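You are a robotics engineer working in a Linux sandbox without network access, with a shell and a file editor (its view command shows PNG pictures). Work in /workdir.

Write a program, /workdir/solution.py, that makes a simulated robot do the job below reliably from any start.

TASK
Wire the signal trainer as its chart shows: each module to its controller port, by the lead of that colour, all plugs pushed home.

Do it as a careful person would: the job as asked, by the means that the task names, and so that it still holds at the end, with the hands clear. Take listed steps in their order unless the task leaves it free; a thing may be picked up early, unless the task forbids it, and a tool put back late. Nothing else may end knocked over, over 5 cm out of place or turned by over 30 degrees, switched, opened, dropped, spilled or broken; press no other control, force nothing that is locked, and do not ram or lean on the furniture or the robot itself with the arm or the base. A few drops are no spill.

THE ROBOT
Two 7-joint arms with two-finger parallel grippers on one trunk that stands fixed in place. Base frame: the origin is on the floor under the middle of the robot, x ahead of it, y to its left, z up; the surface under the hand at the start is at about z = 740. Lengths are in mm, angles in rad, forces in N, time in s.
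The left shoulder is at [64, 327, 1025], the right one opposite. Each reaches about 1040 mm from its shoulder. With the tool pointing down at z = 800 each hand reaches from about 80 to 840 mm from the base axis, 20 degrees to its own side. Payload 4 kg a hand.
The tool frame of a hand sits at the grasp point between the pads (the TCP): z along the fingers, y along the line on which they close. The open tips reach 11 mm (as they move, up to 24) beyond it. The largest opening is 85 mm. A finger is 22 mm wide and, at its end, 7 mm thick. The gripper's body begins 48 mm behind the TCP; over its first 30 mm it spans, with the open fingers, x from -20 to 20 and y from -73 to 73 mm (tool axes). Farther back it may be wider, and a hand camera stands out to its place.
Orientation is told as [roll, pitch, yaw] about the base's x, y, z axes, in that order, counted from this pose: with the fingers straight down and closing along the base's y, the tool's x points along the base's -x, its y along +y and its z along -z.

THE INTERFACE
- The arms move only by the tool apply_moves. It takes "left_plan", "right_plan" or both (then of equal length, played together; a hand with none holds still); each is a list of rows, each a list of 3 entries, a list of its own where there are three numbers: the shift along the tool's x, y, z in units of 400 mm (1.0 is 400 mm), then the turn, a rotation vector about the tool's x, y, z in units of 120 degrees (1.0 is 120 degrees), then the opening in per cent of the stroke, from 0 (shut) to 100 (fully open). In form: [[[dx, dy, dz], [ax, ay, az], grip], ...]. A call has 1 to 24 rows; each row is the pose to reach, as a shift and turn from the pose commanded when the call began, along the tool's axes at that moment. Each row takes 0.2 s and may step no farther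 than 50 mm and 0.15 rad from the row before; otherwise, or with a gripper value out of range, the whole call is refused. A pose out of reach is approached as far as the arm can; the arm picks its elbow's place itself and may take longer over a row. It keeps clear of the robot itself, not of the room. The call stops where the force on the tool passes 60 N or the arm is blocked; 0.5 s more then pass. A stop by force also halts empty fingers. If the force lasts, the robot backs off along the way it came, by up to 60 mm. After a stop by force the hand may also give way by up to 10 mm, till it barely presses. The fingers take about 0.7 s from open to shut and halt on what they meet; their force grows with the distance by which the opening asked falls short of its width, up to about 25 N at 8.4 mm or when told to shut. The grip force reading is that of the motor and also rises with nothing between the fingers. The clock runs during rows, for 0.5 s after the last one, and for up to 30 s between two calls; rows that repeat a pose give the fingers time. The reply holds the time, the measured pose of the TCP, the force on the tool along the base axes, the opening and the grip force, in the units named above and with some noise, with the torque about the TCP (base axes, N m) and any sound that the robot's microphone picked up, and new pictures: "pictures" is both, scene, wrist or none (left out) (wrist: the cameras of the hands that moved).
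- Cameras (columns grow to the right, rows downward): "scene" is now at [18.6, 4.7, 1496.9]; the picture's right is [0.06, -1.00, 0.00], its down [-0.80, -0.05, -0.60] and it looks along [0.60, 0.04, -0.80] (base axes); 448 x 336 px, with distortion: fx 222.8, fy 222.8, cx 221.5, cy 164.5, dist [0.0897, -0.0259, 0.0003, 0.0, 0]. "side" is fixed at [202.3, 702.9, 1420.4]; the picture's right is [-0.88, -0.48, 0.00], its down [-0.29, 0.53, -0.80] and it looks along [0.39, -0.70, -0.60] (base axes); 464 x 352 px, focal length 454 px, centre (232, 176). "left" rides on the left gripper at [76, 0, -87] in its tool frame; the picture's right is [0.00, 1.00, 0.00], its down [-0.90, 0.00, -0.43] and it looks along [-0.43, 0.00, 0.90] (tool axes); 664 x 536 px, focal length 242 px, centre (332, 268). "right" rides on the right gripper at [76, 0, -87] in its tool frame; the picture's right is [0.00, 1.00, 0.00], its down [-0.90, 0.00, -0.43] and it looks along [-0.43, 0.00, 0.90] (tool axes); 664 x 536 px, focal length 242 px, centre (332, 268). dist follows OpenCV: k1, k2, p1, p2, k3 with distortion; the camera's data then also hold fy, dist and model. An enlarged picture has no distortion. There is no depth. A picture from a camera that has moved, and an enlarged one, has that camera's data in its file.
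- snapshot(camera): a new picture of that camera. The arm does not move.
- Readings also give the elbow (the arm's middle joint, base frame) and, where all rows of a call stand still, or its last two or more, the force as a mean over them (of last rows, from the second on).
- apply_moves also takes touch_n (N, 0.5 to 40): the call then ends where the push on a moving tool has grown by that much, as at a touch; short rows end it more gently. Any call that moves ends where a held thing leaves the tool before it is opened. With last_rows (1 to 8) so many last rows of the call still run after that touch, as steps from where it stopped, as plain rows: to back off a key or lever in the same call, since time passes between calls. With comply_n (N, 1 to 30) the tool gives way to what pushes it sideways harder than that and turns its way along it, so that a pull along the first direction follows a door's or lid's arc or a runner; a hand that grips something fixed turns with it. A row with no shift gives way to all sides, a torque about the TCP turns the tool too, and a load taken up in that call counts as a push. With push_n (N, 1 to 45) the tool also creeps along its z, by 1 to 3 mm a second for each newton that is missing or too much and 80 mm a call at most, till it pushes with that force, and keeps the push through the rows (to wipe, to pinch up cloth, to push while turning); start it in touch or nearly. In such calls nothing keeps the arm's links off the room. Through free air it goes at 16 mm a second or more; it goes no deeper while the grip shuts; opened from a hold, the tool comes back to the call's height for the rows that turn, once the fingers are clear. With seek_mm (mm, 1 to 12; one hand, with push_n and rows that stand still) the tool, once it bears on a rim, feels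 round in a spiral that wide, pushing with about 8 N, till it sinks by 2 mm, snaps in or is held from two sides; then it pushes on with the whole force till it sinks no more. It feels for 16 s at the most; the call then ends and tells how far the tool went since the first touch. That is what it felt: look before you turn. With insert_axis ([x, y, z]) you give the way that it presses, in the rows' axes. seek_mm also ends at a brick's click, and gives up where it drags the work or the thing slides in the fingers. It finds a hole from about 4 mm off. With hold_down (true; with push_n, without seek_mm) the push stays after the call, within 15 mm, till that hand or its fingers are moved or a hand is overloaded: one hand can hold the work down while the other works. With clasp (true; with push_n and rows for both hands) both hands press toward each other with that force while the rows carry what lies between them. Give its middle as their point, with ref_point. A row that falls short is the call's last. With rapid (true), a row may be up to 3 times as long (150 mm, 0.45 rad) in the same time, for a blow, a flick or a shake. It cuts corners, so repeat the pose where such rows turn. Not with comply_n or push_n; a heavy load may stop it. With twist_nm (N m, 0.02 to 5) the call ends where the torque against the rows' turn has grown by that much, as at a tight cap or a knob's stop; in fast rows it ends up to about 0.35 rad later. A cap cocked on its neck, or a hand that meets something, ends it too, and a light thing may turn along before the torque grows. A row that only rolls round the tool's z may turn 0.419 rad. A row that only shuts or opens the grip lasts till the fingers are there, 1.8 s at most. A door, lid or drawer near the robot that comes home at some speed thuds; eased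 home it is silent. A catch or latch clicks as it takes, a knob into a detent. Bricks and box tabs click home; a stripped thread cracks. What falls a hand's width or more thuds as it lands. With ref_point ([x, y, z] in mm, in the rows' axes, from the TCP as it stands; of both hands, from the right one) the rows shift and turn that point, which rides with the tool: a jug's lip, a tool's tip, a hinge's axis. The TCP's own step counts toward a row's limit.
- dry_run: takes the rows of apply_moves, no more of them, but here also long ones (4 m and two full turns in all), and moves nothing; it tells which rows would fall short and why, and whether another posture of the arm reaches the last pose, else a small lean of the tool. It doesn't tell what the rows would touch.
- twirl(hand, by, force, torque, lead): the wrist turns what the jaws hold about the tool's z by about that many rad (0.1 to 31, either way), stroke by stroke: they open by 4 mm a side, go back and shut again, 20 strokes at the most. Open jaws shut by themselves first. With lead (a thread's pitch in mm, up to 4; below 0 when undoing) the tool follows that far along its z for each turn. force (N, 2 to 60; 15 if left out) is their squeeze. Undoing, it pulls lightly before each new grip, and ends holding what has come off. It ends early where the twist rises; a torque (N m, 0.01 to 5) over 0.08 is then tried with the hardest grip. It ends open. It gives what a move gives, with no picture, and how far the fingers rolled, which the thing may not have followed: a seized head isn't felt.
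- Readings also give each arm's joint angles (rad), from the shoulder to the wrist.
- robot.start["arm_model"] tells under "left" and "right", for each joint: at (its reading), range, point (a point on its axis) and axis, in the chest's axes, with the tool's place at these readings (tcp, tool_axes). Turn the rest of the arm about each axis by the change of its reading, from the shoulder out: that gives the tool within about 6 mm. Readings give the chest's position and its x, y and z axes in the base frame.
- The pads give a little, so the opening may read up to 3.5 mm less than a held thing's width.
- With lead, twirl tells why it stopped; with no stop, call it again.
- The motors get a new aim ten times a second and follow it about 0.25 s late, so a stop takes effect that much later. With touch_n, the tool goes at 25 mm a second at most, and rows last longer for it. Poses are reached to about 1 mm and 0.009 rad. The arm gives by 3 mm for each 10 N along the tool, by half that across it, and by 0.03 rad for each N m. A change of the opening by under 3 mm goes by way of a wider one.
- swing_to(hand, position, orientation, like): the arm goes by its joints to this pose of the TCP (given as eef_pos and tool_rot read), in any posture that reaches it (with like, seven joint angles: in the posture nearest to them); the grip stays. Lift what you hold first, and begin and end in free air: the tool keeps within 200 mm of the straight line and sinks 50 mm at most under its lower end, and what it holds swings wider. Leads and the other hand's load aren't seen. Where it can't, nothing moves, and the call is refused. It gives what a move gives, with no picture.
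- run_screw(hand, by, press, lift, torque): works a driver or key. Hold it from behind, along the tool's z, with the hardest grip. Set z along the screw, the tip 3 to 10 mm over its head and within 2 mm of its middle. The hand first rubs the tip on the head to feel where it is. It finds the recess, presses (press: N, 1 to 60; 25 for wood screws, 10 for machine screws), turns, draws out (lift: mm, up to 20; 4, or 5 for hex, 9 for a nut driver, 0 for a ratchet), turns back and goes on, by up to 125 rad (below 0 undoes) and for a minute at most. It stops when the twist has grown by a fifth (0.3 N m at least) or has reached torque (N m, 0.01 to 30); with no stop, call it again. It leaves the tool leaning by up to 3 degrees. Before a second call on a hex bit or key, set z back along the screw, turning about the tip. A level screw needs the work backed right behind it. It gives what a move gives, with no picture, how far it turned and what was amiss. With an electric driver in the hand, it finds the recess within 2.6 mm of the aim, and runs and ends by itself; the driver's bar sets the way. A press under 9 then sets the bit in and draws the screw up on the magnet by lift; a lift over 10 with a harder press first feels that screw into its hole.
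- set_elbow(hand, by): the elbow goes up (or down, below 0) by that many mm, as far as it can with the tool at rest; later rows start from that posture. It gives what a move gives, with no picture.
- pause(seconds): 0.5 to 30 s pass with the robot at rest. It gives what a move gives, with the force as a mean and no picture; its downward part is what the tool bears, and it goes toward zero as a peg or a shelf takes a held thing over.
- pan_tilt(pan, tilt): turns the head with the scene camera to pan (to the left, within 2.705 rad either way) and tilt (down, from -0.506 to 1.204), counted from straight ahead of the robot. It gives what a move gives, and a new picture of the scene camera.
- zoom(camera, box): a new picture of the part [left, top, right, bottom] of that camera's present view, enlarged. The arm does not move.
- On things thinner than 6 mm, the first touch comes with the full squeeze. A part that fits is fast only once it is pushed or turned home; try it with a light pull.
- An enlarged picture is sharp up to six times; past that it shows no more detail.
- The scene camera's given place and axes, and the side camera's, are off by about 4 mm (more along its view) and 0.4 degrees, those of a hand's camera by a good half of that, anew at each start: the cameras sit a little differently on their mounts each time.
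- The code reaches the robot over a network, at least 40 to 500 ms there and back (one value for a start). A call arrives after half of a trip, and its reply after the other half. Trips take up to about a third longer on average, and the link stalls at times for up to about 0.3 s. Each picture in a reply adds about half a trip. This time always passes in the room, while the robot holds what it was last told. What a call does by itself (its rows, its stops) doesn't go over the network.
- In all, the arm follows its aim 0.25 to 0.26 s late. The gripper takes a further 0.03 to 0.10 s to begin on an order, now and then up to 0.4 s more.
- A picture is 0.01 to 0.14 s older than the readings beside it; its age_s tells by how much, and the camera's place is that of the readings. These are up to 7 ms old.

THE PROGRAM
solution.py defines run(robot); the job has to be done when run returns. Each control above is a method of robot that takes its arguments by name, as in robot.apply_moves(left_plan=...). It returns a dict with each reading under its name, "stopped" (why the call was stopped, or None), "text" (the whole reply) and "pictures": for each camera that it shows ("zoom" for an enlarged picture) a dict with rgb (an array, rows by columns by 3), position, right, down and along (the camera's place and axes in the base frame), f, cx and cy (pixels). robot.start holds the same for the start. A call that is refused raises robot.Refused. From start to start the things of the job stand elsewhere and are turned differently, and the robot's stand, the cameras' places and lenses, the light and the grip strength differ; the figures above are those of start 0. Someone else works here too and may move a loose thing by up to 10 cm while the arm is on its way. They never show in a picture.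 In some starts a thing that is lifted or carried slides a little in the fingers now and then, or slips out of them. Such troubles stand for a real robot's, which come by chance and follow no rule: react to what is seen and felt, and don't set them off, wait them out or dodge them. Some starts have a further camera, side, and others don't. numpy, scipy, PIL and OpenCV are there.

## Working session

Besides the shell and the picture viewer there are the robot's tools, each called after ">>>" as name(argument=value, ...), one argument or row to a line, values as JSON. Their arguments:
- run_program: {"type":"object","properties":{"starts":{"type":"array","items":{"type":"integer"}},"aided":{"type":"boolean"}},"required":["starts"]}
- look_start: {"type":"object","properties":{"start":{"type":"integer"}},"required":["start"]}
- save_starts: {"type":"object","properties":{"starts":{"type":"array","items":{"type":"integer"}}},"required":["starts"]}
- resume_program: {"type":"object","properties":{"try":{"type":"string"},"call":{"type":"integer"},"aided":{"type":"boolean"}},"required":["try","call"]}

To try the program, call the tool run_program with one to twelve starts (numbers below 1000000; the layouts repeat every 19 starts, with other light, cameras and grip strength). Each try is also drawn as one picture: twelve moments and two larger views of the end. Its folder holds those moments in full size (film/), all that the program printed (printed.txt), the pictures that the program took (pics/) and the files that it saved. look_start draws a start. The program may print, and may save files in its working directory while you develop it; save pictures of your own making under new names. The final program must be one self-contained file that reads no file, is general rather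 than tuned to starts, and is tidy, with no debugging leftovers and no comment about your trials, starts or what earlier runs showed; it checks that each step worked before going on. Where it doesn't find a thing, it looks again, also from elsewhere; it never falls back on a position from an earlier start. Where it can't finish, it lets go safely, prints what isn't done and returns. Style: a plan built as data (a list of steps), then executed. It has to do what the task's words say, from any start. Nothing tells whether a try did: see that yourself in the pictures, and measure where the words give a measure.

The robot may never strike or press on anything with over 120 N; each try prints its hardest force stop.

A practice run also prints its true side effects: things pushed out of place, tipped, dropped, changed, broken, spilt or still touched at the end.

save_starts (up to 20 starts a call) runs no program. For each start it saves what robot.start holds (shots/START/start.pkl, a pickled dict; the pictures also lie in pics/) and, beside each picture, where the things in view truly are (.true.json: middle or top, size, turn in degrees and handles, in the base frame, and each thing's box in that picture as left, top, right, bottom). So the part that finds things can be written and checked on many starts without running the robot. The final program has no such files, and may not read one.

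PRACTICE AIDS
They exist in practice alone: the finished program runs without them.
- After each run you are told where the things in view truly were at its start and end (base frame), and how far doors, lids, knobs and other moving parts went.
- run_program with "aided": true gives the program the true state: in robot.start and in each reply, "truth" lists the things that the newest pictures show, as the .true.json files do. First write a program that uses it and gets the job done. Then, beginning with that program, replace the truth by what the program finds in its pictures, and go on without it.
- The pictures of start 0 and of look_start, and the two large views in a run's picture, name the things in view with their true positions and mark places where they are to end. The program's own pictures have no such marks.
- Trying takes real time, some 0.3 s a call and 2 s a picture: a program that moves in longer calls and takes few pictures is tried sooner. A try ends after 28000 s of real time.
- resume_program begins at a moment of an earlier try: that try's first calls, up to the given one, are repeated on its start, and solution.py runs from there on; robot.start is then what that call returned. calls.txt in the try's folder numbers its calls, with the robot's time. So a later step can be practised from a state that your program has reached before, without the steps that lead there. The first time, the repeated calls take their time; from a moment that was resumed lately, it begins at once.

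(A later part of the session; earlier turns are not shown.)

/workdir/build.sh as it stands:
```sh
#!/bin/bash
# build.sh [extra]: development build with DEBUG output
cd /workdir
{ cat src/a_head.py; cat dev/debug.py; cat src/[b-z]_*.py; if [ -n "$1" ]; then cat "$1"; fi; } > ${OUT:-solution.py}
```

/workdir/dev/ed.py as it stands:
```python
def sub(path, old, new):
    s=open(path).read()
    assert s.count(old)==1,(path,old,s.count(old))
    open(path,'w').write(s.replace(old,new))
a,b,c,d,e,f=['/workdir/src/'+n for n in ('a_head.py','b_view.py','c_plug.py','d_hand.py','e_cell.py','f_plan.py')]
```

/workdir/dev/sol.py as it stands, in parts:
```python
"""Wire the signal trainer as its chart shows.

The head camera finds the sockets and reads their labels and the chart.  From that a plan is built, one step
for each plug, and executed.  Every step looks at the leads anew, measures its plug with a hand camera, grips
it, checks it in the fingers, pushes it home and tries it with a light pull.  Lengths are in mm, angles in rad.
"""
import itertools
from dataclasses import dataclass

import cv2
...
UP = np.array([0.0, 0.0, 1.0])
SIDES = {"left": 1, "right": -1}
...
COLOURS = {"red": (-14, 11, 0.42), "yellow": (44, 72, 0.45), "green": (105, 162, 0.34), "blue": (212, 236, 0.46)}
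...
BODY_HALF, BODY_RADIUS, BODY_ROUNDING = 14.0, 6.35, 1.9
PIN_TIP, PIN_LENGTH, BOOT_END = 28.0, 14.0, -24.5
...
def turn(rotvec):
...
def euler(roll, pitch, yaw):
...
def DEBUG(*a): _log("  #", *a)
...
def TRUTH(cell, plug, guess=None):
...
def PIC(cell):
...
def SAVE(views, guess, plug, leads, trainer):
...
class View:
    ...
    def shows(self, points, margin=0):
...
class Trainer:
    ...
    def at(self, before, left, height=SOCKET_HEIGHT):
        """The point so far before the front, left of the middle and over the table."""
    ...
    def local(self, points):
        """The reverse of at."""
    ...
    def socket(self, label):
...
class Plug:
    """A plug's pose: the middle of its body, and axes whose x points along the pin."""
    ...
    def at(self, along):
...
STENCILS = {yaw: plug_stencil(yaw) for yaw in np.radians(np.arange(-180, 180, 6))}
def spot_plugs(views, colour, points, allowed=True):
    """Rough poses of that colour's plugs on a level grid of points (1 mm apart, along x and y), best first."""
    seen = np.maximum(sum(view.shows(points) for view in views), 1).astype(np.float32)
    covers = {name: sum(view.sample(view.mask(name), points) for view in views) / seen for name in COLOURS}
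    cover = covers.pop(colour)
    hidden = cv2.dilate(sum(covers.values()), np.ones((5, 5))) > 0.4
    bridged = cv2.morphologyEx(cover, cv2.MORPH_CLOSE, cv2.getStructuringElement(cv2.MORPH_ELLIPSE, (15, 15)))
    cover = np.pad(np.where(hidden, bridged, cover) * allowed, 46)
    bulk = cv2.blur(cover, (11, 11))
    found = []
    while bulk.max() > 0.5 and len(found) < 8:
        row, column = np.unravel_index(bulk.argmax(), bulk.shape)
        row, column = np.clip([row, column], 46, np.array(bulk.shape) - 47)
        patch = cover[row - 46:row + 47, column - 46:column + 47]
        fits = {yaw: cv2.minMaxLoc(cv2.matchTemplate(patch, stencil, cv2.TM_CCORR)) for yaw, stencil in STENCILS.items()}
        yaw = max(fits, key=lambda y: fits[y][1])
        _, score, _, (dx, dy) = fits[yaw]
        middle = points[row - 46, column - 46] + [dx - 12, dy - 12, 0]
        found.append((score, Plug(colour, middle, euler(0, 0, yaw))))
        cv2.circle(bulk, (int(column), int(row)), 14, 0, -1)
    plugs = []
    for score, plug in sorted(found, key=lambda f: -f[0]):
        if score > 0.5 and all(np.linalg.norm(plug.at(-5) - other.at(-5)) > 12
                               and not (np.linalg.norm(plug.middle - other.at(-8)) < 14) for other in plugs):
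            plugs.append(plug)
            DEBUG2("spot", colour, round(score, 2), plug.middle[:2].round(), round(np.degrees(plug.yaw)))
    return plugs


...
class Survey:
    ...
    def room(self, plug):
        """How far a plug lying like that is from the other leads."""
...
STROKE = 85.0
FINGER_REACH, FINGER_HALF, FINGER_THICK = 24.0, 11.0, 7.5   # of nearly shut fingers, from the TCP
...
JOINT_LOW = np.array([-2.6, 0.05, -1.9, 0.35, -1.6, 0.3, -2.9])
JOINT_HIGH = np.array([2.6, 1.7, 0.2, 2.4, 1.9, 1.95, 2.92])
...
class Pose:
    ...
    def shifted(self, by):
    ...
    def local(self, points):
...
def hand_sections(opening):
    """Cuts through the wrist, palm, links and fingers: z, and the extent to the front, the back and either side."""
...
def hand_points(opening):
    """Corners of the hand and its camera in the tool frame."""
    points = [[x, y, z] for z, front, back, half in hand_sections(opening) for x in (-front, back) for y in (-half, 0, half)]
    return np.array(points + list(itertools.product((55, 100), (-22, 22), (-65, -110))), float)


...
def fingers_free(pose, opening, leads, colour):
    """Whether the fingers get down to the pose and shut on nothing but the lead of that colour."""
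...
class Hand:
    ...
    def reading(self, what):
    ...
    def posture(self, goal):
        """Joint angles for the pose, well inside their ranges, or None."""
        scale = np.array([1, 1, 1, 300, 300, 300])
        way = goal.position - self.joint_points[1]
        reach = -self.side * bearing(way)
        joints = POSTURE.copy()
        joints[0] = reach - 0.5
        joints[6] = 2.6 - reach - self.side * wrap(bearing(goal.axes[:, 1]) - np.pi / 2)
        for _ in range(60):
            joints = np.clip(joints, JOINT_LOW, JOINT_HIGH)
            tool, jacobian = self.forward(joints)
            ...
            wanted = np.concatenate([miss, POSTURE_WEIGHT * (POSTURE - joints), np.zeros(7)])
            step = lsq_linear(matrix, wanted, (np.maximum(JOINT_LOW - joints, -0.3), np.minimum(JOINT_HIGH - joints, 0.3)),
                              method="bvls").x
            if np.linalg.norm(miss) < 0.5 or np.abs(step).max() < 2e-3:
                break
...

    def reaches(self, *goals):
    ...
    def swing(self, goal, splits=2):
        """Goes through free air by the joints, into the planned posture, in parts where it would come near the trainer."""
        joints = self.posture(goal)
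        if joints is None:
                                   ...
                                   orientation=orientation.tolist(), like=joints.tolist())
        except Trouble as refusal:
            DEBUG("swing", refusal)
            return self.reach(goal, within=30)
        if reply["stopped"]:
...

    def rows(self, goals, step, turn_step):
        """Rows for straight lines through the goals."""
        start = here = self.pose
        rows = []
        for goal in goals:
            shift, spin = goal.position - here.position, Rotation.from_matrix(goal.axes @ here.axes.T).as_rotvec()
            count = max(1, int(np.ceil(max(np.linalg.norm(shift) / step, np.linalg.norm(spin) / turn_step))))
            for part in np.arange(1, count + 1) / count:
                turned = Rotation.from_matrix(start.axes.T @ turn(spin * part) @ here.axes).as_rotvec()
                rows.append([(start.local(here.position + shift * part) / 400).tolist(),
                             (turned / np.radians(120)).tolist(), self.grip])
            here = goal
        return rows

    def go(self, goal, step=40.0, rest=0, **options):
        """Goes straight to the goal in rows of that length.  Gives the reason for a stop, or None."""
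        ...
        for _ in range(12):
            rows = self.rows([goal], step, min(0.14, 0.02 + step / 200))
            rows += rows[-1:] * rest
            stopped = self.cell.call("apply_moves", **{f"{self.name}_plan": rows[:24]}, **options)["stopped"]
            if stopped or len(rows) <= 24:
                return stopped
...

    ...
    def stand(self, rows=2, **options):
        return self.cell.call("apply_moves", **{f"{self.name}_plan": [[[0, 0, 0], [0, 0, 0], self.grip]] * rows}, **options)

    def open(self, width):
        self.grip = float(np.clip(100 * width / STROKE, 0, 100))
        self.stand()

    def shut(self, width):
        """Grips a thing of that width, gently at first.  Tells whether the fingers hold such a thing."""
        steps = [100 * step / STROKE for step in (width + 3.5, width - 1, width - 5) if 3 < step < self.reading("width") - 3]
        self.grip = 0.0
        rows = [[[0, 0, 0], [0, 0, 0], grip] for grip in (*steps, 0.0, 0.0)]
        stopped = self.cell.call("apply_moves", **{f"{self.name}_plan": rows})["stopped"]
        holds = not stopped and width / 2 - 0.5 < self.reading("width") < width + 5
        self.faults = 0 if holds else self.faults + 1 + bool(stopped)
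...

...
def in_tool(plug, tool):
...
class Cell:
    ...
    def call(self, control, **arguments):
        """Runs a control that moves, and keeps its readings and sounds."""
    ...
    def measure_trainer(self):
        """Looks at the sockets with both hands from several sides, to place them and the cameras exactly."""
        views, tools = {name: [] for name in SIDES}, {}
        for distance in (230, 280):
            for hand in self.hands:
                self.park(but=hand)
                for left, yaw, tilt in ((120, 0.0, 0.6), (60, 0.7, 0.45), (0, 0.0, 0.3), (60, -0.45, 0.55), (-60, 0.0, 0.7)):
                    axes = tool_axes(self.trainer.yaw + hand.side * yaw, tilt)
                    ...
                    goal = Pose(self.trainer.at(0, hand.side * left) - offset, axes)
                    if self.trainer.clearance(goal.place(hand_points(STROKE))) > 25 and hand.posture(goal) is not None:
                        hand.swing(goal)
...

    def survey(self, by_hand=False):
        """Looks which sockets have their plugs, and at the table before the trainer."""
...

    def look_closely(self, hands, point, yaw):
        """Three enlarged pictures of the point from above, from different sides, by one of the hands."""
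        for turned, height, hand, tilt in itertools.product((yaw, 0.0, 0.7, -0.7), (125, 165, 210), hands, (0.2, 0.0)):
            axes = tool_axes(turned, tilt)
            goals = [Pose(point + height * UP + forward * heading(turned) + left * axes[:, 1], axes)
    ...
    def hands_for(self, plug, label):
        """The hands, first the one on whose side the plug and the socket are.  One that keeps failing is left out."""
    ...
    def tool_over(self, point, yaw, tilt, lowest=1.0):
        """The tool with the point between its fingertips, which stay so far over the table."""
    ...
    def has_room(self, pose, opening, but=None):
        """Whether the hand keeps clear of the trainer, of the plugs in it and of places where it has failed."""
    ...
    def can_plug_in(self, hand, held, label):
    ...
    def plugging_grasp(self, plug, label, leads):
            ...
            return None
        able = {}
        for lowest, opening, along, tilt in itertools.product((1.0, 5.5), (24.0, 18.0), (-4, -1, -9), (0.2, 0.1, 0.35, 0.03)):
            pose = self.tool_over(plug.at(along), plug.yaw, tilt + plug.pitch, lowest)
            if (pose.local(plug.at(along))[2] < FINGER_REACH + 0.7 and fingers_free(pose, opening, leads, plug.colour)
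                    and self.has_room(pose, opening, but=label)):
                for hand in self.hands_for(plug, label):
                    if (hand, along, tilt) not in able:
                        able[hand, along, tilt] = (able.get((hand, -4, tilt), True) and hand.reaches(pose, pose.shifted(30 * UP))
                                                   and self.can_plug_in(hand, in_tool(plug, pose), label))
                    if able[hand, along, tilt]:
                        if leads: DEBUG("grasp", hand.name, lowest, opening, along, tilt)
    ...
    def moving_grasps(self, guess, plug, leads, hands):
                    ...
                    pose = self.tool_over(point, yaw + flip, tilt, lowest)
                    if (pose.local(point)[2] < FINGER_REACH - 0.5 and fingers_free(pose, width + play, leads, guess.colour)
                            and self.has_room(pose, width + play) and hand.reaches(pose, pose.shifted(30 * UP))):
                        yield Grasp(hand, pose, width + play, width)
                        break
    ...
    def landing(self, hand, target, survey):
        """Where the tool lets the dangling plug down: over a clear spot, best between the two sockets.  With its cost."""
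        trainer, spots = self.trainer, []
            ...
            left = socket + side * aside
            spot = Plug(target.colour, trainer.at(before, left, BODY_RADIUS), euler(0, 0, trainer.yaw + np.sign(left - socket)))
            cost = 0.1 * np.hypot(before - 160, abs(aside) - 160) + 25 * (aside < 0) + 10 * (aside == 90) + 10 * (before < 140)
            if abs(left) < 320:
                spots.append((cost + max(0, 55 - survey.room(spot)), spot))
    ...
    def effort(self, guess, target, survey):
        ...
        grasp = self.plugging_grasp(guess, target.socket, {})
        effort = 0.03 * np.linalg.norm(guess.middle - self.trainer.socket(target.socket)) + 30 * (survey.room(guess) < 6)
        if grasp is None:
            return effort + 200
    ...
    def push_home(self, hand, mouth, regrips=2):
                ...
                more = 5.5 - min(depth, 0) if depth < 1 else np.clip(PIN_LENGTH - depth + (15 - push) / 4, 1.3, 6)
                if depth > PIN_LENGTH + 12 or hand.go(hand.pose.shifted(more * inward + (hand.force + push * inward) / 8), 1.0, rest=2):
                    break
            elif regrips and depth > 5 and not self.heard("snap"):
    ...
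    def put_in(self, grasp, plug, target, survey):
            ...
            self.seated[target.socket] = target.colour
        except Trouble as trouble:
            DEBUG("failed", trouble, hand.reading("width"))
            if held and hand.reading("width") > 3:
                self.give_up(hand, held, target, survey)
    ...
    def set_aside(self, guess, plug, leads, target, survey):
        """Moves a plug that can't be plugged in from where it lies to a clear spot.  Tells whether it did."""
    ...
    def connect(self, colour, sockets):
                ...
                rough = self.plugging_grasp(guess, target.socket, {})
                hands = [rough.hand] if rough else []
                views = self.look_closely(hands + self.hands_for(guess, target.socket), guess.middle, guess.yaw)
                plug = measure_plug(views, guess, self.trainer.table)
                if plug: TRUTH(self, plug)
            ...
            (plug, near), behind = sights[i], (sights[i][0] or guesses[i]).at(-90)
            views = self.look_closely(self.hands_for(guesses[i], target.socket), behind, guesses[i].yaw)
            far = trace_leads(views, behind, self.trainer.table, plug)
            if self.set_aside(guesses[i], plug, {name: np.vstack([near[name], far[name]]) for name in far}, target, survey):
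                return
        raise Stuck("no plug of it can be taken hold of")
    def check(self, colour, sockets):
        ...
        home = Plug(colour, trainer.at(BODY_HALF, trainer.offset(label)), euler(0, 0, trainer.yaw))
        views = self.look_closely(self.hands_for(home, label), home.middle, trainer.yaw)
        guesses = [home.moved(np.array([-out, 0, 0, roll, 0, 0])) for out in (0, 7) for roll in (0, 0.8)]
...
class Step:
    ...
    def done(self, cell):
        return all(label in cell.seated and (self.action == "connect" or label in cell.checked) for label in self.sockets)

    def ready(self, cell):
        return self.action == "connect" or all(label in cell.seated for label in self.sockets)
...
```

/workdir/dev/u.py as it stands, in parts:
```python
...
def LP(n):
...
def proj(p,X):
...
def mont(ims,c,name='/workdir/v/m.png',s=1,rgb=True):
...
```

```bash
cd /workdir; ./py - <<'EOF'
from ed import *
s=open(a).read()
s='''"""Wire the signal trainer as its chart shows.

The head camera finds the sockets and reads their labels and the chart; the hand cameras then place the sockets
exactly.  From that a plan is built, a step to connect each lead and a step to check each plug, and executed.
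For every plug the robot looks at the leads anew, measures the plug with a hand camera, grips it, looks at it in
the fingers and pushes it in till it snaps and bears.  A plug that can't be plugged in from where it lies is first
laid on a clear spot.  Lengths are in mm, angles in rad, forces in N.
"""
'''+s[s.index('import itertools'):].rstrip()+'\n'
open(a,'w').write(s)
sub(c,'''        fits = {yaw: cv2.minMaxLoc(cv2.matchTemplate(patch, stencil, cv2.TM_CCORR)) for yaw, stencil in STENCILS.items()}
''','''        fits = {yaw: cv2.minMaxLoc(cv2.matchTemplate(patch, STENCILS[yaw], cv2.TM_CCORR)) for yaw in STENCILS}
''')
sub(d,'''    points = [[x, y, z] for z, front, back, half in hand_sections(opening) for x in (-front, back) for y in (-half, 0, half)]
''','''    points = [[x, y, z] for z, front, back, half in hand_sections(opening)
              for x in (-front, back) for y in (-half, 0, half)]
''')
sub(d,'''            step = lsq_linear(matrix, wanted, (np.maximum(JOINT_LOW - joints, -0.3), np.minimum(JOINT_HIGH - joints, 0.3)),
                              method="bvls").x
''','''            bounds = np.maximum(JOINT_LOW - joints, -0.3), np.minimum(JOINT_HIGH - joints, 0.3)
            step = lsq_linear(matrix, wanted, bounds, method="bvls").x
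''')
sub(d,'''"""Goes through free air by the joints, into the planned posture, in parts where it would come near the trainer."""''',
'''"""Goes through free air by the joints, in parts where the hand would come near the trainer."""''')
sub(d,'''        except Trouble as refusal:
            DEBUG("swing", refusal)
''','''        except Trouble:
            DEBUG("swing refused")
''')
sub(d,'''    def rows(self, goals, step, turn_step):
        """Rows for straight lines through the goals."""
        start = here = self.pose
        rows = []
        for goal in goals:
            shift, spin = goal.position - here.position, Rotation.from_matrix(goal.axes @ here.axes.T).as_rotvec()
            count = max(1, int(np.ceil(max(np.linalg.norm(shift) / step, np.linalg.norm(spin) / turn_step))))
            for part in np.arange(1, count + 1) / count:
                turned = Rotation.from_matrix(start.axes.T @ turn(spin * part) @ here.axes).as_rotvec()
                rows.append([(start.local(here.position + shift * part) / 400).tolist(),
                             (turned / np.radians(120)).tolist(), self.grip])
            here = goal
        return rows
''','''    def play(self, rows, **options):
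        """Plays the rows.  Gives the reason for a stop, or None."""
        return self.cell.call("apply_moves", **{f"{self.name}_plan": rows}, **options)["stopped"]

    def rows(self, goal, step, turn_step):
        """Rows for a straight line to the goal."""
        here = self.pose
        shift, spin = here.local(goal.position), Rotation.from_matrix(here.axes.T @ goal.axes).as_rotvec()
        count = max(1, int(np.ceil(max(np.linalg.norm(shift) / step, np.linalg.norm(spin) / turn_step))))
        return [[(part * shift / 400).tolist(), (part * spin / np.radians(120)).tolist(), self.grip]
                for part in np.arange(1, count + 1) / count]
''')
sub(d,'''            rows = self.rows([goal], step,''','''            rows = self.rows(goal, step,''')
sub(d,'''            stopped = self.cell.call("apply_moves", **{f"{self.name}_plan": rows[:24]}, **options)["stopped"]
''','''            stopped = self.play(rows[:24], **options)
''')
sub(d,'''        return self.cell.call("apply_moves", **{f"{self.name}_plan": [[[0, 0, 0], [0, 0, 0], self.grip]] * rows}, **options)
''','''        self.play([[[0, 0, 0], [0, 0, 0], self.grip]] * rows, **options)
''')
sub(d,'''        steps = [100 * step / STROKE for step in (width + 3.5, width - 1, width - 5) if 3 < step < self.reading("width") - 3]
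        self.grip = 0.0
        rows = [[[0, 0, 0], [0, 0, 0], grip] for grip in (*steps, 0.0, 0.0)]
        stopped = self.cell.call("apply_moves", **{f"{self.name}_plan": rows})["stopped"]
''','''        steps = [step for step in (width + 3.5, width - 1, width - 5) if 3 < step < self.reading("width") - 3]
        self.grip = 0.0
        stopped = self.play([[[0, 0, 0], [0, 0, 0], 100 * step / STROKE] for step in (*steps, 0.0, 0.0)])
''')
sub(d,'''    def open(self, width):
''','''    def open(self, width):
        """Sets the opening in mm."""
''')
sub(e,'''        views, tools = {name: [] for name in SIDES}, {}
''','''        stands = ((120, 0.0, 0.6), (60, 0.7, 0.45), (0, 0.0, 0.3), (60, -0.45, 0.55), (-60, 0.0, 0.7))
        views, tools = {name: [] for name in SIDES}, {}
''')
sub(e,'''in ((120, 0.0, 0.6), (60, 0.7, 0.45), (0, 0.0, 0.3), (60, -0.45, 0.55), (-60, 0.0, 0.7)):''','in stands:')
sub(e,'''> 25 and hand.posture(goal) is not None:''','''> 25 and hand.reaches(goal):''')
sub(e,'''    def look_closely(self, hands, point, yaw):
        """Three enlarged pictures of the point from above, from different sides, by one of the hands."""
        for turned, height, hand, tilt in itertools.product((yaw, 0.0, 0.7, -0.7), (125, 165, 210), hands, (0.2, 0.0)):
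''','''    def look_closely(self, preferred, point, yaw):
        """Three enlarged pictures of the point from above, from different sides, if possible by that hand."""
        hands = sorted(self.hands, key=lambda hand: hand is not preferred)
        for turned, height, hand, tilt in itertools.product((yaw, 0.0, 0.7, -0.7), (125, 165, 210), hands, (0.2, 0.0)):
''')
sub(e,'''                hands = [rough.hand] if rough else []
                views = self.look_closely(hands + self.hands_for(guess, target.socket), guess.middle, guess.yaw)
''','''                hand = rough.hand if rough else self.hands_for(guess, target.socket)[0]
                views = self.look_closely(hand, guess.middle, guess.yaw)
''')
sub(e,"self.look_closely(self.hands_for(guesses[i], target.socket), behind,","self.look_closely(self.hands_for(guesses[i], target.socket)[0], behind,")
sub(e,"self.look_closely(self.hands_for(home, label), home.middle,","self.look_closely(self.hands_for(home, label)[0], home.middle,")
sub(e,'''        able = {}
        for lowest, opening, along, tilt in itertools.product((1.0, 5.5), (24.0, 18.0), (-4, -1, -9), (0.2, 0.1, 0.35, 0.03)):
            pose = self.tool_over(plug.at(along), plug.yaw, tilt + plug.pitch, lowest)
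            if (pose.local(plug.at(along))[2] < FINGER_REACH + 0.7 and fingers_free(pose, opening, leads, plug.colour)
                    and self.has_room(pose, opening, but=label)):
                for hand in self.hands_for(plug, label):
                    if (hand, along, tilt) not in able:
                        able[hand, along, tilt] = (able.get((hand, -4, tilt), True) and hand.reaches(pose, pose.shifted(30 * UP))
                                                   and self.can_plug_in(hand, in_tool(plug, pose), label))
''','''        able, ways = {}, itertools.product((1.0, 5.5), (24.0, 18.0), (-4, -1, -9), (0.2, 0.1, 0.35, 0.03))
        for lowest, opening, along, tilt in ways:
            pose = self.tool_over(plug.at(along), plug.yaw, tilt + plug.pitch, lowest)
            if (pose.local(plug.at(along))[2] < FINGER_REACH + 0.7 and fingers_free(pose, opening, leads, plug.colour)
                    and self.has_room(pose, opening, but=label)):
                for hand in self.hands_for(plug, label):
                    if (hand, along, tilt) not in able:
                        able[hand, along, tilt] = (able.get((hand, -4, tilt), True)
                                                   and hand.reaches(pose, pose.shifted(30 * UP))
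                                                   and self.can_plug_in(hand, in_tool(plug, pose), label))
''')
sub(e,'''                    if (pose.local(point)[2] < FINGER_REACH - 0.5 and fingers_free(pose, width + play, leads, guess.colour)
''','''                    if (pose.local(point)[2] < FINGER_REACH - 0.5
                            and fingers_free(pose, width + play, leads, guess.colour)
''')
sub(e,'''            spot = Plug(target.colour, trainer.at(before, left, BODY_RADIUS), euler(0, 0, trainer.yaw + np.sign(left - socket)))
            cost = 0.1 * np.hypot(before - 160, abs(aside) - 160) + 25 * (aside < 0) + 10 * (aside == 90) + 10 * (before < 140)
''','''            yaw = trainer.yaw + np.sign(left - socket)
            spot = Plug(target.colour, trainer.at(before, left, BODY_RADIUS), euler(0, 0, yaw))
            cost = 0.1 * np.hypot(before - 160, abs(aside) - 160)
            cost += 25 * (aside < 0) + 10 * (aside == 90) + 10 * (before < 140)
''')
sub(e,'''"""Where the tool lets the dangling plug down: over a clear spot, best between the two sockets.  With its cost."""''',
'''"""A cost, and where the tool lets the dangling plug down: over a clear spot, best between the sockets."""''')
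sub(e,'''        effort = 0.03 * np.linalg.norm(guess.middle - self.trainer.socket(target.socket)) + 30 * (survey.room(guess) < 6)
''','''        distance = np.linalg.norm(guess.middle - self.trainer.socket(target.socket))
        effort = 0.03 * distance + 30 * (survey.room(guess) < 6)
''')
sub(e,'''                if depth > PIN_LENGTH + 12 or hand.go(hand.pose.shifted(more * inward + (hand.force + push * inward) / 8), 1.0, rest=2):
''','''                relief = (hand.force + push * inward) / 8
                if depth > PIN_LENGTH + 12 or hand.go(hand.pose.shifted(more * inward + relief), 1.0, rest=2):
''')
sub(e,'''        except Trouble as trouble:
            DEBUG("failed", trouble, hand.reading("width"))
''','''        except Trouble:
            DEBUG("failed", __import__("sys").exc_info()[1], hand.reading("width"))
''')
sub(e,'''            if self.set_aside(guesses[i], plug, {name: np.vstack([near[name], far[name]]) for name in far}, target, survey):
''','''            leads = {name: np.vstack([near[name], far[name]]) for name in COLOURS}
            if self.set_aside(guesses[i], plug, leads, target, survey):
''')
sub(f,'''        return all(label in cell.seated and (self.action == "connect" or label in cell.checked) for label in self.sockets)
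''','''        return all(label in cell.seated and (self.action == "connect" or label in cell.checked)
                   for label in self.sockets)
''')
EOF
cat > dev/release.py <<'EOF'
import glob, re, ast, sys
parts=[open(n).read().strip('\n') for n in sorted(glob.glob('/workdir/src/*.py'))]
lines=[l for l in '\n\n\n'.join(parts).split('\n') if not re.search(r'\b(DEBUG\d?|TRUTH|PIC|SAVE)\(',l)]
text='\n'.join(lines)+'\n'
tree=ast.parse(text)
used={n.id for n in ast.walk(tree) if isinstance(n,ast.Name) and isinstance(n.ctx,ast.Load)}|{n.attr for n in ast.walk(tree) if isinstance(n,ast.Attribute) and isinstance(n.ctx,ast.Load)}
for n in ast.walk(tree):
    names=[]
    if isinstance(n,(ast.FunctionDef,ast.ClassDef)): names=[n.name]
    elif isinstance(n,ast.alias): names=[n.asname or n.name]
    elif isinstance(n,ast.Name) and isinstance(n.ctx,ast.Store): names=[n.id]
    elif isinstance(n,ast.Attribute) and isinstance(n.ctx,ast.Store): names=[n.attr]
    for x in names:
        if x not in used and not x.startswith('_'): print('unused',x)
    if isinstance(n,ast.FunctionDef):
        loads={m.id for m in ast.walk(n) if isinstance(m,ast.Name) and isinstance(m.ctx,ast.Load)}
        stores={m.id for m in ast.walk(n) if isinstance(m,ast.Name) and isinstance(m.ctx,ast.Store)}|{a.arg for a in n.args.args}|{m.name for m in ast.walk(n) if isinstance(m,ast.ExceptHandler) and m.name}
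        if stores-loads-{'_','self'}: print('unused in',n.name,stores-loads-{'_','self'})
for i,l in enumerate(lines):
    if len(l)>120: print('long',i+1,len(l))
open(sys.argv[1],'w').write(text); print(len(lines),'lines')
EOF
./py dev/release.py dev/rel.py; OUT=dev/sol.py ./build.sh; grep -n "truth\|DEBUG\|pickle\|open(\"" dev/rel.py; timeout 500 ./py dev/t10.py 2>&1 | tail -2; rm -f log.txt
```

```text
unused run
unused connect
unused check
1437 lines
       [-0.5 , -0.86, -0.  ],
       [-0.  ,  0.  ,  1.  ]]))]
```

```bash
cd /workdir; ./build.sh; cp solution.py dev/v016.py
```

```text
(no output)
```

>>> run_program(
  starts=[35,36,37,38,42,43,44,1001,20002,300003,444444,765432],
)

```text
start 35: the program ran to its end; ended at 1057 s after 445 calls; force stops 0; side effects: none; picture: runs/016_start35/film.png
truly, at the start (base frame, mm): blue lead middle [374.0, 190.0, 743.0]; blue plug middle [462.0, 255.0, 746.0], turned -78.0 degrees; blue plug middle [481.0, 167.0, 746.0], turned -78.0 degrees; green lead middle [383.0, 46.0, 743.0]; green plug middle [473.0, 109.0, 746.0], turned -80.0 degrees; green plug middle [489.0, 20.0, 746.0], turned -80.0 degrees; red lead middle [306.0, 73.0, 744.0]; red plug middle [414.0, 45.0, 747.0], turned -127.0 degrees; red plug middle [356.0, -23.0, 746.0], turned -128.0 degrees; yellow lead middle [360.0, -288.0, 743.0]; yellow plug middle [452.0, -229.0, 746.0], turned -81.0 degrees; yellow plug middle [466.0, -318.0, 746.0], turned -81.0 degrees
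truly, at the end (base frame, mm): blue lead middle [458.0, -180.0, 784.0]; blue plug middle [538.0, -62.0, 785.0], turned -89.0 degrees; blue plug middle [538.0, -300.0, 785.0], turned -90.0 degrees; green lead middle [461.0, 121.0, 767.0]; green plug middle [538.0, 240.0, 785.0], turned -90.0 degrees; green plug middle [538.0, 2.0, 785.0], turned -91.0 degrees; red lead middle [444.0, -158.0, 771.0]; red plug middle [538.0, -210.0, 785.0], turned -90.0 degrees; red plug middle [538.0, -114.0, 785.0], turned 29.0 degrees; yellow lead middle [441.0, 103.0, 763.0]; yellow plug middle [538.0, 150.0, 785.0], turned -90.0 degrees; yellow plug middle [538.0, 54.0, 785.0], turned -90.0 degrees; folded orange t-shirt middle [473.0, 578.0, 769.0], turned -89.0 degrees; folded orange t-shirt middle [480.0, 581.0, 749.0], turned -91.0 degrees; turret middle [550.0, -700.0, 775.0], turned -90.0 degrees; elbow housing middle [650.0, -697.0, 785.0], turned -90.0 degrees
all leads are connected and all plugs are home

start 36: the program ran to its end; ended at 923 s after 443 calls; force stops 0; side effects: none; picture: runs/016_start36/film.png
truly, at the start (base frame, mm): blue lead middle [258.0, 114.0, 743.0]; blue plug middle [364.0, 141.0, 746.0], turned -100.0 degrees; blue plug middle [349.0, 52.0, 746.0], turned -100.0 degrees; green lead middle [241.0, -19.0, 743.0]; green plug middle [351.0, -14.0, 746.0], turned -112.0 degrees; green plug middle [318.0, -97.0, 746.0], turned -112.0 degrees; red lead middle [324.0, -63.0, 744.0]; red plug middle [437.0, -69.0, 746.0], turned -122.0 degrees; red plug middle [389.0, -146.0, 746.0], turned -122.0 degrees; yellow lead middle [337.0, -263.0, 743.0]; yellow plug middle [445.0, -243.0, 746.0], turned -104.0 degrees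; yellow plug middle [424.0, -330.0, 746.0], turned -104.0 degrees
truly, at the end (base frame, mm): blue lead middle [409.0, -181.0, 773.0]; blue plug middle [488.0, -62.0, 785.0], turned -90.0 degrees; blue plug middle [488.0, -300.0, 785.0], turned -91.0 degrees; green lead middle [414.0, 126.0, 774.0]; green plug middle [488.0, 2.0, 785.0], turned -90.0 degrees; green plug middle [488.0, 240.0, 785.0], turned 90.0 degrees; red lead middle [392.0, -171.0, 763.0]; red plug middle [488.0, -114.0, 785.0], turned -90.0 degrees; red plug middle [488.0, -210.0, 785.0], turned -90.0 degrees; yellow lead middle [391.0, 101.0, 766.0]; yellow plug middle [488.0, 150.0, 785.0], turned -90.0 degrees; yellow plug middle [488.0, 54.0, 785.0], turned -90.0 degrees; folded orange t-shirt middle [423.0, 578.0, 769.0], turned -89.0 degrees; folded orange t-shirt middle [430.0, 581.0, 749.0], turned -91.0 degrees; turret middle [500.0, -700.0, 775.0], turned -90.0 degrees; elbow housing middle [600.0, -697.0, 785.0], turned -90.0 degrees
all leads are connected and all plugs are home

start 37: the program ran to its end; ended at 942 s after 428 calls; force stops 0; side effects: none; picture: runs/016_start37/film.png
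truly, at the start (base frame, mm): blue lead middle [392.0, 197.0, 743.0]; blue plug middle [492.0, 242.0, 746.0], turned -90.0 degrees; blue plug middle [493.0, 152.0, 746.0], turned -90.0 degrees; green lead middle [304.0, 52.0, 743.0]; green plug middle [414.0, 58.0, 746.0], turned -111.0 degrees; green plug middle [382.0, -26.0, 746.0], turned -111.0 degrees; red lead middle [327.0, -170.0, 743.0]; red plug middle [388.0, -78.0, 746.0], turned -57.0 degrees; red plug middle [434.0, -151.0, 746.0], turned -57.0 degrees; yellow lead middle [366.0, -272.0, 743.0]; yellow plug middle [465.0, -235.0, 746.0], turned -95.0 degrees; yellow plug middle [467.0, -320.0, 746.0], turned -94.0 degrees
truly, at the end (base frame, mm): blue lead middle [460.0, -181.0, 772.0]; blue plug middle [538.0, -62.0, 785.0], turned -90.0 degrees; blue plug middle [538.0, -300.0, 785.0], turned -91.0 degrees; green lead middle [461.0, 122.0, 767.0]; green plug middle [538.0, 240.0, 785.0], turned -90.0 degrees; green plug middle [538.0, 3.0, 785.0], turned -91.0 degrees; red lead middle [441.0, -162.0, 763.0]; red plug middle [538.0, -114.0, 785.0], turned -90.0 degrees; red plug middle [538.0, -210.0, 785.0], turned -90.0 degrees; yellow lead middle [441.0, 102.0, 764.0]; yellow plug middle [538.0, 150.0, 785.0], turned -90.0 degrees; yellow plug middle [538.0, 54.0, 785.0], turned -90.0 degrees; folded orange t-shirt middle [473.0, 578.0, 769.0], turned -89.0 degrees; folded orange t-shirt middle [480.0, 581.0, 749.0], turned -91.0 degrees; turret middle [550.0, -700.0, 775.0], turned -90.0 degrees; elbow housing middle [650.0, -697.0, 785.0], turned -90.0 degrees
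all leads are connected and all plugs are home

start 38: the program ran to its end; ended at 1017 s after 430 calls; force stops 0; side effects: none; picture: runs/016_start38/film.png
truly, at the start (base frame, mm): blue lead middle [419.0, 191.0, 743.0]; blue plug middle [511.0, 250.0, 746.0], turned -81.0 degrees; blue plug middle [525.0, 161.0, 746.0], turned -81.0 degrees; green lead middle [470.0, 5.0, 746.0]; green plug middle [535.0, 78.0, 747.0], turned -76.0 degrees; green plug middle [592.0, -2.0, 746.0], turned -74.0 degrees; red lead middle [464.0, 7.0, 743.0]; red plug middle [569.0, 41.0, 746.0], turned -97.0 degrees; red plug middle [558.0, -48.0, 746.0], turned -96.0 degrees; yellow lead middle [454.0, -194.0, 743.0]; yellow plug middle [545.0, -134.0, 746.0], turned -81.0 degrees; yellow plug middle [560.0, -223.0, 746.0], turned -81.0 degrees
truly, at the end (base frame, mm): blue lead middle [559.0, -81.0, 772.0]; blue plug middle [638.0, 38.0, 785.0], turned -90.0 degrees; blue plug middle [638.0, -200.0, 785.0], turned -91.0 degrees; green lead middle [563.0, 225.0, 779.0]; green plug middle [638.0, 102.0, 785.0], turned -90.0 degrees; green plug middle [638.0, 340.0, 785.0], turned 90.0 degrees; red lead middle [541.0, -62.0, 763.0]; red plug middle [638.0, -14.0, 785.0], turned -90.0 degrees; red plug middle [638.0, -110.0, 785.0], turned -90.0 degrees; yellow lead middle [542.0, 197.0, 771.0]; yellow plug middle [638.0, 154.0, 784.0], turned 92.0 degrees; yellow plug middle [638.0, 250.0, 785.0], turned -90.0 degrees; folded orange t-shirt middle [573.0, 678.0, 769.0], turned -89.0 degrees; folded orange t-shirt middle [580.0, 681.0, 749.0], turned -91.0 degrees; turret middle [650.0, -600.0, 775.0], turned -90.0 degrees
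all leads are connected and all plugs are home

start 42: the program ran to its end; ended at 961 s after 429 calls; force stops 0; side effects: none; picture: runs/016_start42/film.png
truly, at the start (base frame, mm): blue lead middle [412.0, 167.0, 743.0]; blue plug middle [517.0, 200.0, 746.0], turned -97.0 degrees; blue plug middle [505.0, 110.0, 746.0], turned -97.0 degrees; green lead middle [462.0, 8.0, 744.0]; green plug middle [569.0, 33.0, 746.0], turned -101.0 degrees; green plug middle [552.0, -55.0, 746.0], turned -101.0 degrees; red lead middle [450.0, -36.0, 743.0]; red plug middle [557.0, -12.0, 746.0], turned -101.0 degrees; red plug middle [539.0, -100.0, 746.0], turned -102.0 degrees; yellow lead middle [449.0, -185.0, 743.0]; yellow plug middle [558.0, -202.0, 746.0], turned -123.0 degrees; yellow plug middle [509.0, -277.0, 746.0], turned -123.0 degrees
truly, at the end (base frame, mm): blue lead middle [559.0, -131.0, 772.0]; blue plug middle [638.0, -12.0, 785.0], turned -90.0 degrees; blue plug middle [638.0, -250.0, 785.0], turned -90.0 degrees; green lead middle [563.0, 175.0, 778.0]; green plug middle [638.0, 52.0, 785.0], turned -90.0 degrees; green plug middle [638.0, 290.0, 785.0], turned 90.0 degrees; red lead middle [541.0, -112.0, 763.0]; red plug middle [638.0, -64.0, 785.0], turned -90.0 degrees; red plug middle [638.0, -160.0, 785.0], turned -90.0 degrees; yellow lead middle [542.0, 147.0, 771.0]; yellow plug middle [638.0, 104.0, 784.0], turned 92.0 degrees; yellow plug middle [638.0, 200.0, 785.0], turned -90.0 degrees; folded orange t-shirt middle [573.0, 628.0, 769.0], turned -89.0 degrees; folded orange t-shirt middle [580.0, 631.0, 749.0], turned -91.0 degrees; turret middle [650.0, -650.0, 775.0], turned -90.0 degrees
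all leads are connected and all plugs are home

start 43: the program ran to its end; ended at 970 s after 446 calls; force stops 0; side effects: none; picture: runs/016_start43/film.png
truly, at the start (base frame, mm): blue lead middle [342.0, 272.0, 743.0]; blue plug middle [408.0, 360.0, 746.0], turned -61.0 degrees; blue plug middle [451.0, 281.0, 746.0], turned -61.0 degrees; green lead middle [323.0, 128.0, 743.0]; green plug middle [419.0, 182.0, 746.0], turned -85.0 degrees; green plug middle [427.0, 93.0, 746.0], turned -85.0 degrees; red lead middle [256.0, 34.0, 743.0]; red plug middle [365.0, 47.0, 746.0], turned -107.0 degrees; red plug middle [338.0, -39.0, 746.0], turned -107.0 degrees; yellow lead middle [343.0, -229.0, 743.0]; yellow plug middle [445.0, -188.0, 746.0], turned -92.0 degrees; yellow plug middle [442.0, -278.0, 746.0], turned -92.0 degrees
truly, at the end (base frame, mm): blue lead middle [411.0, -78.0, 781.0]; blue plug middle [488.0, -200.0, 785.0], turned -90.0 degrees; blue plug middle [488.0, 38.0, 785.0], turned 90.0 degrees; green lead middle [412.0, 222.0, 765.0]; green plug middle [488.0, 340.0, 785.0], turned -90.0 degrees; green plug middle [488.0, 102.0, 785.0], turned -90.0 degrees; red lead middle [391.0, -62.0, 765.0]; red plug middle [488.0, -14.0, 785.0], turned -90.0 degrees; red plug middle [488.0, -110.0, 785.0], turned -90.0 degrees; yellow lead middle [392.0, 197.0, 771.0]; yellow plug middle [488.0, 154.0, 784.0], turned 92.0 degrees; yellow plug middle [488.0, 250.0, 785.0], turned -90.0 degrees; folded orange t-shirt middle [423.0, 678.0, 769.0], turned -89.0 degrees; turret middle [500.0, -600.0, 775.0], turned -90.0 degrees; folded orange t-shirt middle [430.0, 681.0, 749.0], turned -91.0 degrees; elbow housing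 middle [600.0, -597.0, 785.0], turned -90.0 degrees
all leads are connected and all plugs are home

start 44: the program ran to its end; ended at 862 s after 432 calls; force stops 0; side effects: none; picture: runs/016_start44/film.png
truly, at the start (base frame, mm): blue lead middle [450.0, 246.0, 743.0]; blue plug middle [521.0, 330.0, 746.0], turned -64.0 degrees; blue plug middle [560.0, 249.0, 746.0], turned -64.0 degrees; green lead middle [403.0, 60.0, 743.0]; green plug middle [497.0, 117.0, 746.0], turned -83.0 degrees; green plug middle [508.0, 28.0, 746.0], turned -83.0 degrees; red lead middle [430.0, -79.0, 743.0]; red plug middle [524.0, -23.0, 746.0], turned -83.0 degrees; red plug middle [535.0, -112.0, 746.0], turned -83.0 degrees; yellow lead middle [492.0, -188.0, 743.0]; yellow plug middle [601.0, -204.0, 746.0], turned -122.0 degrees; yellow plug middle [553.0, -280.0, 746.0], turned -122.0 degrees
truly, at the end (base frame, mm): blue lead middle [562.0, -128.0, 782.0]; blue plug middle [638.0, -250.0, 785.0], turned -90.0 degrees; blue plug middle [638.0, -12.0, 785.0], turned 90.0 degrees; green lead middle [561.0, 171.0, 766.0]; green plug middle [638.0, 290.0, 785.0], turned -90.0 degrees; green plug middle [638.0, 52.0, 785.0], turned -90.0 degrees; red lead middle [541.0, -111.0, 764.0]; red plug middle [638.0, -64.0, 785.0], turned -90.0 degrees; red plug middle [638.0, -160.0, 785.0], turned -90.0 degrees; yellow lead middle [542.0, 152.0, 763.0]; yellow plug middle [638.0, 200.0, 785.0], turned -90.0 degrees; yellow plug middle [638.0, 104.0, 785.0], turned -90.0 degrees; folded orange t-shirt middle [573.0, 628.0, 769.0], turned -89.0 degrees; folded orange t-shirt middle [580.0, 631.0, 749.0], turned -91.0 degrees; turret middle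 [650.0, -650.0, 775.0], turned -90.0 degrees
all leads are connected and all plugs are home

start 1001: the program ran to its end; ended at 941 s after 447 calls; force stops 0; side effects: none; picture: runs/016_start1001/film.png
truly, at the start (base frame, mm): blue lead middle [437.0, 273.0, 743.0]; blue plug middle [516.0, 349.0, 746.0], turned -70.0 degrees; blue plug middle [546.0, 265.0, 746.0], turned -70.0 degrees; green lead middle [376.0, 31.0, 743.0]; green plug middle [473.0, 81.0, 746.0], turned -87.0 degrees; green plug middle [478.0, -9.0, 746.0], turned -87.0 degrees; red lead middle [339.0, -4.0, 744.0]; red plug middle [441.0, 38.0, 746.0], turned -92.0 degrees; red plug middle [438.0, -52.0, 746.0], turned -92.0 degrees; yellow lead middle [407.0, -99.0, 743.0]; yellow plug middle [519.0, -115.0, 746.0], turned -126.0 degrees; yellow plug middle [466.0, -188.0, 746.0], turned -126.0 degrees; folded orange t-shirt middle [523.0, 678.0, 769.0], turned -89.0 degrees; folded orange t-shirt middle [530.0, 681.0, 749.0], turned -91.0 degrees
truly, at the end (base frame, mm): blue lead middle [513.0, -80.0, 765.0]; blue plug middle [588.0, 38.0, 785.0], turned -90.0 degrees; blue plug middle [588.0, -200.0, 785.0], turned -90.0 degrees; green lead middle [511.0, 224.0, 781.0]; green plug middle [588.0, 102.0, 785.0], turned -90.0 degrees; green plug middle [588.0, 340.0, 785.0], turned 89.0 degrees; red lead middle [491.0, -62.0, 764.0]; red plug middle [588.0, -14.0, 785.0], turned -90.0 degrees; red plug middle [588.0, -110.0, 785.0], turned -90.0 degrees; yellow lead middle [492.0, 196.0, 763.0]; yellow plug middle [588.0, 250.0, 785.0], turned -90.0 degrees; yellow plug middle [588.0, 154.0, 785.0], turned -90.0 degrees; folded orange t-shirt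 middle [523.0, 678.0, 769.0], turned -89.0 degrees; folded orange t-shirt middle [530.0, 681.0, 749.0], turned -91.0 degrees; turret middle [600.0, -600.0, 775.0], turned -90.0 degrees; dial ring middle [600.0, -700.0, 745.0], turned -90.0 degrees
all leads are connected and all plugs are home

start 20002: the program ran to its end; ended at 880 s after 433 calls; force stops 0; side effects: none; picture: runs/016_start20002/film.png
truly, at the start (base frame, mm): blue lead middle [387.0, 283.0, 743.0]; blue plug middle [493.0, 311.0, 746.0], turned -100.0 degrees; blue plug middle [478.0, 222.0, 746.0], turned -100.0 degrees; green lead middle [370.0, 55.0, 743.0]; green plug middle [479.0, 66.0, 746.0], turned -109.0 degrees; green plug middle [451.0, -20.0, 746.0], turned -109.0 degrees; red lead middle [330.0, -101.0, 743.0]; red plug middle [440.0, -97.0, 746.0], turned -112.0 degrees; red plug middle [406.0, -180.0, 746.0], turned -112.0 degrees; yellow lead middle [394.0, -310.0, 743.0]; yellow plug middle [481.0, -243.0, 746.0], turned -77.0 degrees; yellow plug middle [502.0, -331.0, 746.0], turned -77.0 degrees
truly, at the end (base frame, mm): blue lead middle [459.0, -180.0, 773.0]; blue plug middle [538.0, -62.0, 785.0], turned -90.0 degrees; blue plug middle [538.0, -300.0, 785.0], turned -90.0 degrees; green lead middle [461.0, 121.0, 767.0]; green plug middle [538.0, 240.0, 785.0], turned -90.0 degrees; green plug middle [538.0, 2.0, 785.0], turned -90.0 degrees; red lead middle [441.0, -162.0, 764.0]; red plug middle [538.0, -114.0, 785.0], turned -90.0 degrees; red plug middle [538.0, -210.0, 785.0], turned -90.0 degrees; yellow lead middle [441.0, 103.0, 763.0]; yellow plug middle [538.0, 150.0, 785.0], turned -90.0 degrees; yellow plug middle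 [538.0, 54.0, 785.0], turned -90.0 degrees; folded orange t-shirt middle [473.0, 578.0, 769.0], turned -89.0 degrees; folded orange t-shirt middle [480.0, 581.0, 749.0], turned -91.0 degrees; turret middle [550.0, -700.0, 775.0], turned -90.0 degrees; elbow housing middle [650.0, -697.0, 785.0], turned -90.0 degrees
all leads are connected and all plugs are home

start 300003: the program ran to its end; ended at 863 s after 433 calls; force stops 0; side effects: none; picture: runs/016_start300003/film.png
truly, at the start (base frame, mm): blue lead middle [314.0, 435.0, 743.0]; blue plug middle [423.0, 446.0, 746.0], turned -109.0 degrees; blue plug middle [394.0, 360.0, 746.0], turned -109.0 degrees; green lead middle [314.0, 188.0, 743.0]; green plug middle [416.0, 227.0, 746.0], turned -93.0 degrees; green plug middle [412.0, 137.0, 746.0], turned -93.0 degrees; red lead middle [291.0, -34.0, 743.0]; red plug middle [365.0, 41.0, 746.0], turned -64.0 degrees; red plug middle [405.0, -40.0, 746.0], turned -64.0 degrees; yellow lead middle [250.0, -169.0, 743.0]; yellow plug middle [312.0, -79.0, 746.0], turned -59.0 degrees; yellow plug middle [359.0, -155.0, 746.0], turned -59.0 degrees; folded orange t-shirt middle [423.0, 728.0, 769.0], turned -89.0 degrees
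truly, at the end (base frame, mm): blue lead middle [410.0, -30.0, 773.0]; blue plug middle [488.0, 88.0, 785.0], turned -89.0 degrees; blue plug middle [488.0, -150.0, 785.0], turned -90.0 degrees; green lead middle [411.0, 271.0, 767.0]; green plug middle [488.0, 390.0, 785.0], turned -90.0 degrees; green plug middle [488.0, 152.0, 785.0], turned -90.0 degrees; red lead middle [392.0, -3.0, 763.0]; red plug middle [488.0, 36.0, 785.0], turned -90.0 degrees; red plug middle [488.0, -60.0, 785.0], turned -90.0 degrees; yellow lead middle [391.0, 253.0, 763.0]; yellow plug middle [488.0, 300.0, 785.0], turned -90.0 degrees; yellow plug middle [488.0, 204.0, 785.0], turned -90.0 degrees; turret middle [500.0, -550.0, 775.0], turned -90.0 degrees; folded orange t-shirt middle [423.0, 728.0, 769.0], turned -89.0 degrees; dial ring middle [500.0, -650.0, 745.0], turned -90.0 degrees; elbow housing middle [600.0, -547.0, 785.0], turned -90.0 degrees
all leads are connected and all plugs are home

start 444444: the program ran to its end; ended at 1007 s after 446 calls; force stops 0; side effects: none; picture: runs/016_start444444/film.png
truly, at the start (base frame, mm): blue lead middle [315.0, 277.0, 743.0]; blue plug middle [394.0, 353.0, 746.0], turned -70.0 degrees; blue plug middle [425.0, 269.0, 746.0], turned -70.0 degrees; green lead middle [357.0, 51.0, 743.0]; green plug middle [419.0, 142.0, 746.0], turned -58.0 degrees; green plug middle [466.0, 65.0, 746.0], turned -58.0 degrees; red lead middle [384.0, -68.0, 743.0]; red plug middle [481.0, -27.0, 746.0], turned -86.0 degrees; red plug middle [487.0, -117.0, 746.0], turned -86.0 degrees; yellow lead middle [229.0, -91.0, 741.0]; yellow plug middle [335.0, -62.0, 747.0], turned -99.0 degrees; yellow plug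 middle [321.0, -152.0, 746.0], turned -99.0 degrees
truly, at the end (base frame, mm): blue lead middle [463.0, -136.0, 774.0]; blue plug middle [538.0, -250.0, 785.0], turned 89.0 degrees; blue plug middle [538.0, -12.0, 785.0], turned -89.0 degrees; green lead middle [462.0, 172.0, 765.0]; green plug middle [538.0, 290.0, 785.0], turned -90.0 degrees; green plug middle [538.0, 52.0, 785.0], turned -90.0 degrees; red lead middle [440.0, -118.0, 772.0]; red plug middle [538.0, -160.0, 785.0], turned 90.0 degrees; red plug middle [538.0, -64.0, 785.0], turned -90.0 degrees; yellow lead middle [442.0, 147.0, 771.0]; yellow plug middle [538.0, 104.0, 784.0], turned 92.0 degrees; yellow plug middle [538.0, 200.0, 785.0], turned -90.0 degrees; folded orange t-shirt middle [473.0, 628.0, 769.0], turned -89.0 degrees; folded orange t-shirt middle [480.0, 631.0, 749.0], turned -91.0 degrees; turret middle [550.0, -650.0, 775.0], turned -90.0 degrees; elbow housing middle [650.0, -647.0, 785.0], turned -90.0 degrees
all leads are connected and all plugs are home

start 765432: the program ran to its end; ended at 1061 s after 444 calls; force stops 0; side effects: none; picture: runs/016_start765432/film.png
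truly, at the start (base frame, mm): blue lead middle [258.0, 114.0, 743.0]; blue plug middle [364.0, 141.0, 746.0], turned -100.0 degrees; blue plug middle [349.0, 52.0, 746.0], turned -100.0 degrees; green lead middle [241.0, -19.0, 743.0]; green plug middle [351.0, -14.0, 746.0], turned -112.0 degrees; green plug middle [318.0, -97.0, 746.0], turned -112.0 degrees; red lead middle [324.0, -63.0, 744.0]; red plug middle [437.0, -69.0, 746.0], turned -122.0 degrees; red plug middle [389.0, -146.0, 746.0], turned -122.0 degrees; yellow lead middle [337.0, -263.0, 743.0]; yellow plug middle [445.0, -243.0, 746.0], turned -104.0 degrees; yellow plug middle [424.0, -330.0, 746.0], turned -104.0 degrees
truly, at the end (base frame, mm): blue lead middle [412.0, -179.0, 778.0]; blue plug middle [488.0, -300.0, 785.0], turned -90.0 degrees; blue plug middle [488.0, -62.0, 785.0], turned -90.0 degrees; green lead middle [411.0, 124.0, 781.0]; green plug middle [488.0, 2.0, 785.0], turned -90.0 degrees; green plug middle [488.0, 240.0, 784.0], turned 90.0 degrees; red lead middle [393.0, -171.0, 763.0]; red plug middle [488.0, -114.0, 785.0], turned -90.0 degrees; red plug middle [488.0, -210.0, 785.0], turned -90.0 degrees; yellow lead middle [391.0, 102.0, 763.0]; yellow plug middle [488.0, 150.0, 785.0], turned -90.0 degrees; yellow plug middle [488.0, 54.0, 785.0], turned -90.0 degrees; folded orange t-shirt middle [423.0, 578.0, 769.0], turned -89.0 degrees; folded orange t-shirt middle [430.0, 581.0, 749.0], turned -91.0 degrees; turret middle [500.0, -700.0, 775.0], turned -90.0 degrees; elbow housing middle [600.0, -697.0, 785.0], turned -90.0 degrees
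all leads are connected and all plugs are home
```

```bash
cd /workdir; grep -B1 "# check OUT B" runs/016_start35/log.txt; ./py - <<'EOF'
from u import *
best=[]
for n in sorted(glob.glob('runs/016_start35/pics/*_zoom.json'))[-30:]:
    p=LP(n[:-5])
    if p['position'][2]<1200:
        uv=proj(p,[536,-114,785]); best.append((np.linalg.norm(uv-[332,268]),n))
ims=[LP(n[:-5])['rgb'] for _,n in sorted(best)[:2]]
ims.append(LP(sorted(glob.glob('runs/016_start35/pics/*_zoom.json'))[-2][:-5])['rgb'])
mont(ims,3,s=.75)
EOF
grep -c sought runs/016_*/log.txt | awk -F: '{s+=$2} END{print "seeks",s}'; grep -h "# held" runs/016_*/log.txt | sed 's/.*tip shift//' | tr -d '[]' | awk '{if($1>3||$1<-3||$3>3||$3<-3||$4<0.65)print}'
```

```text
  # fit [ 535.62 -113.5   784.87] [ 1.5 -0.9  0.2] 0.94
  # check OUT B [-0.3  -0.03 -0.01] 0.94
seeks 5
 -3.46  1.46 -0.68 0.87 ring  0.   -0.06  0.03
 -0.01  0.9   3.02 0.95 ring -0.    0.29  0.43
 1.34 0.83 3.61 0.79 ring -0.    0.17 -0.42
```

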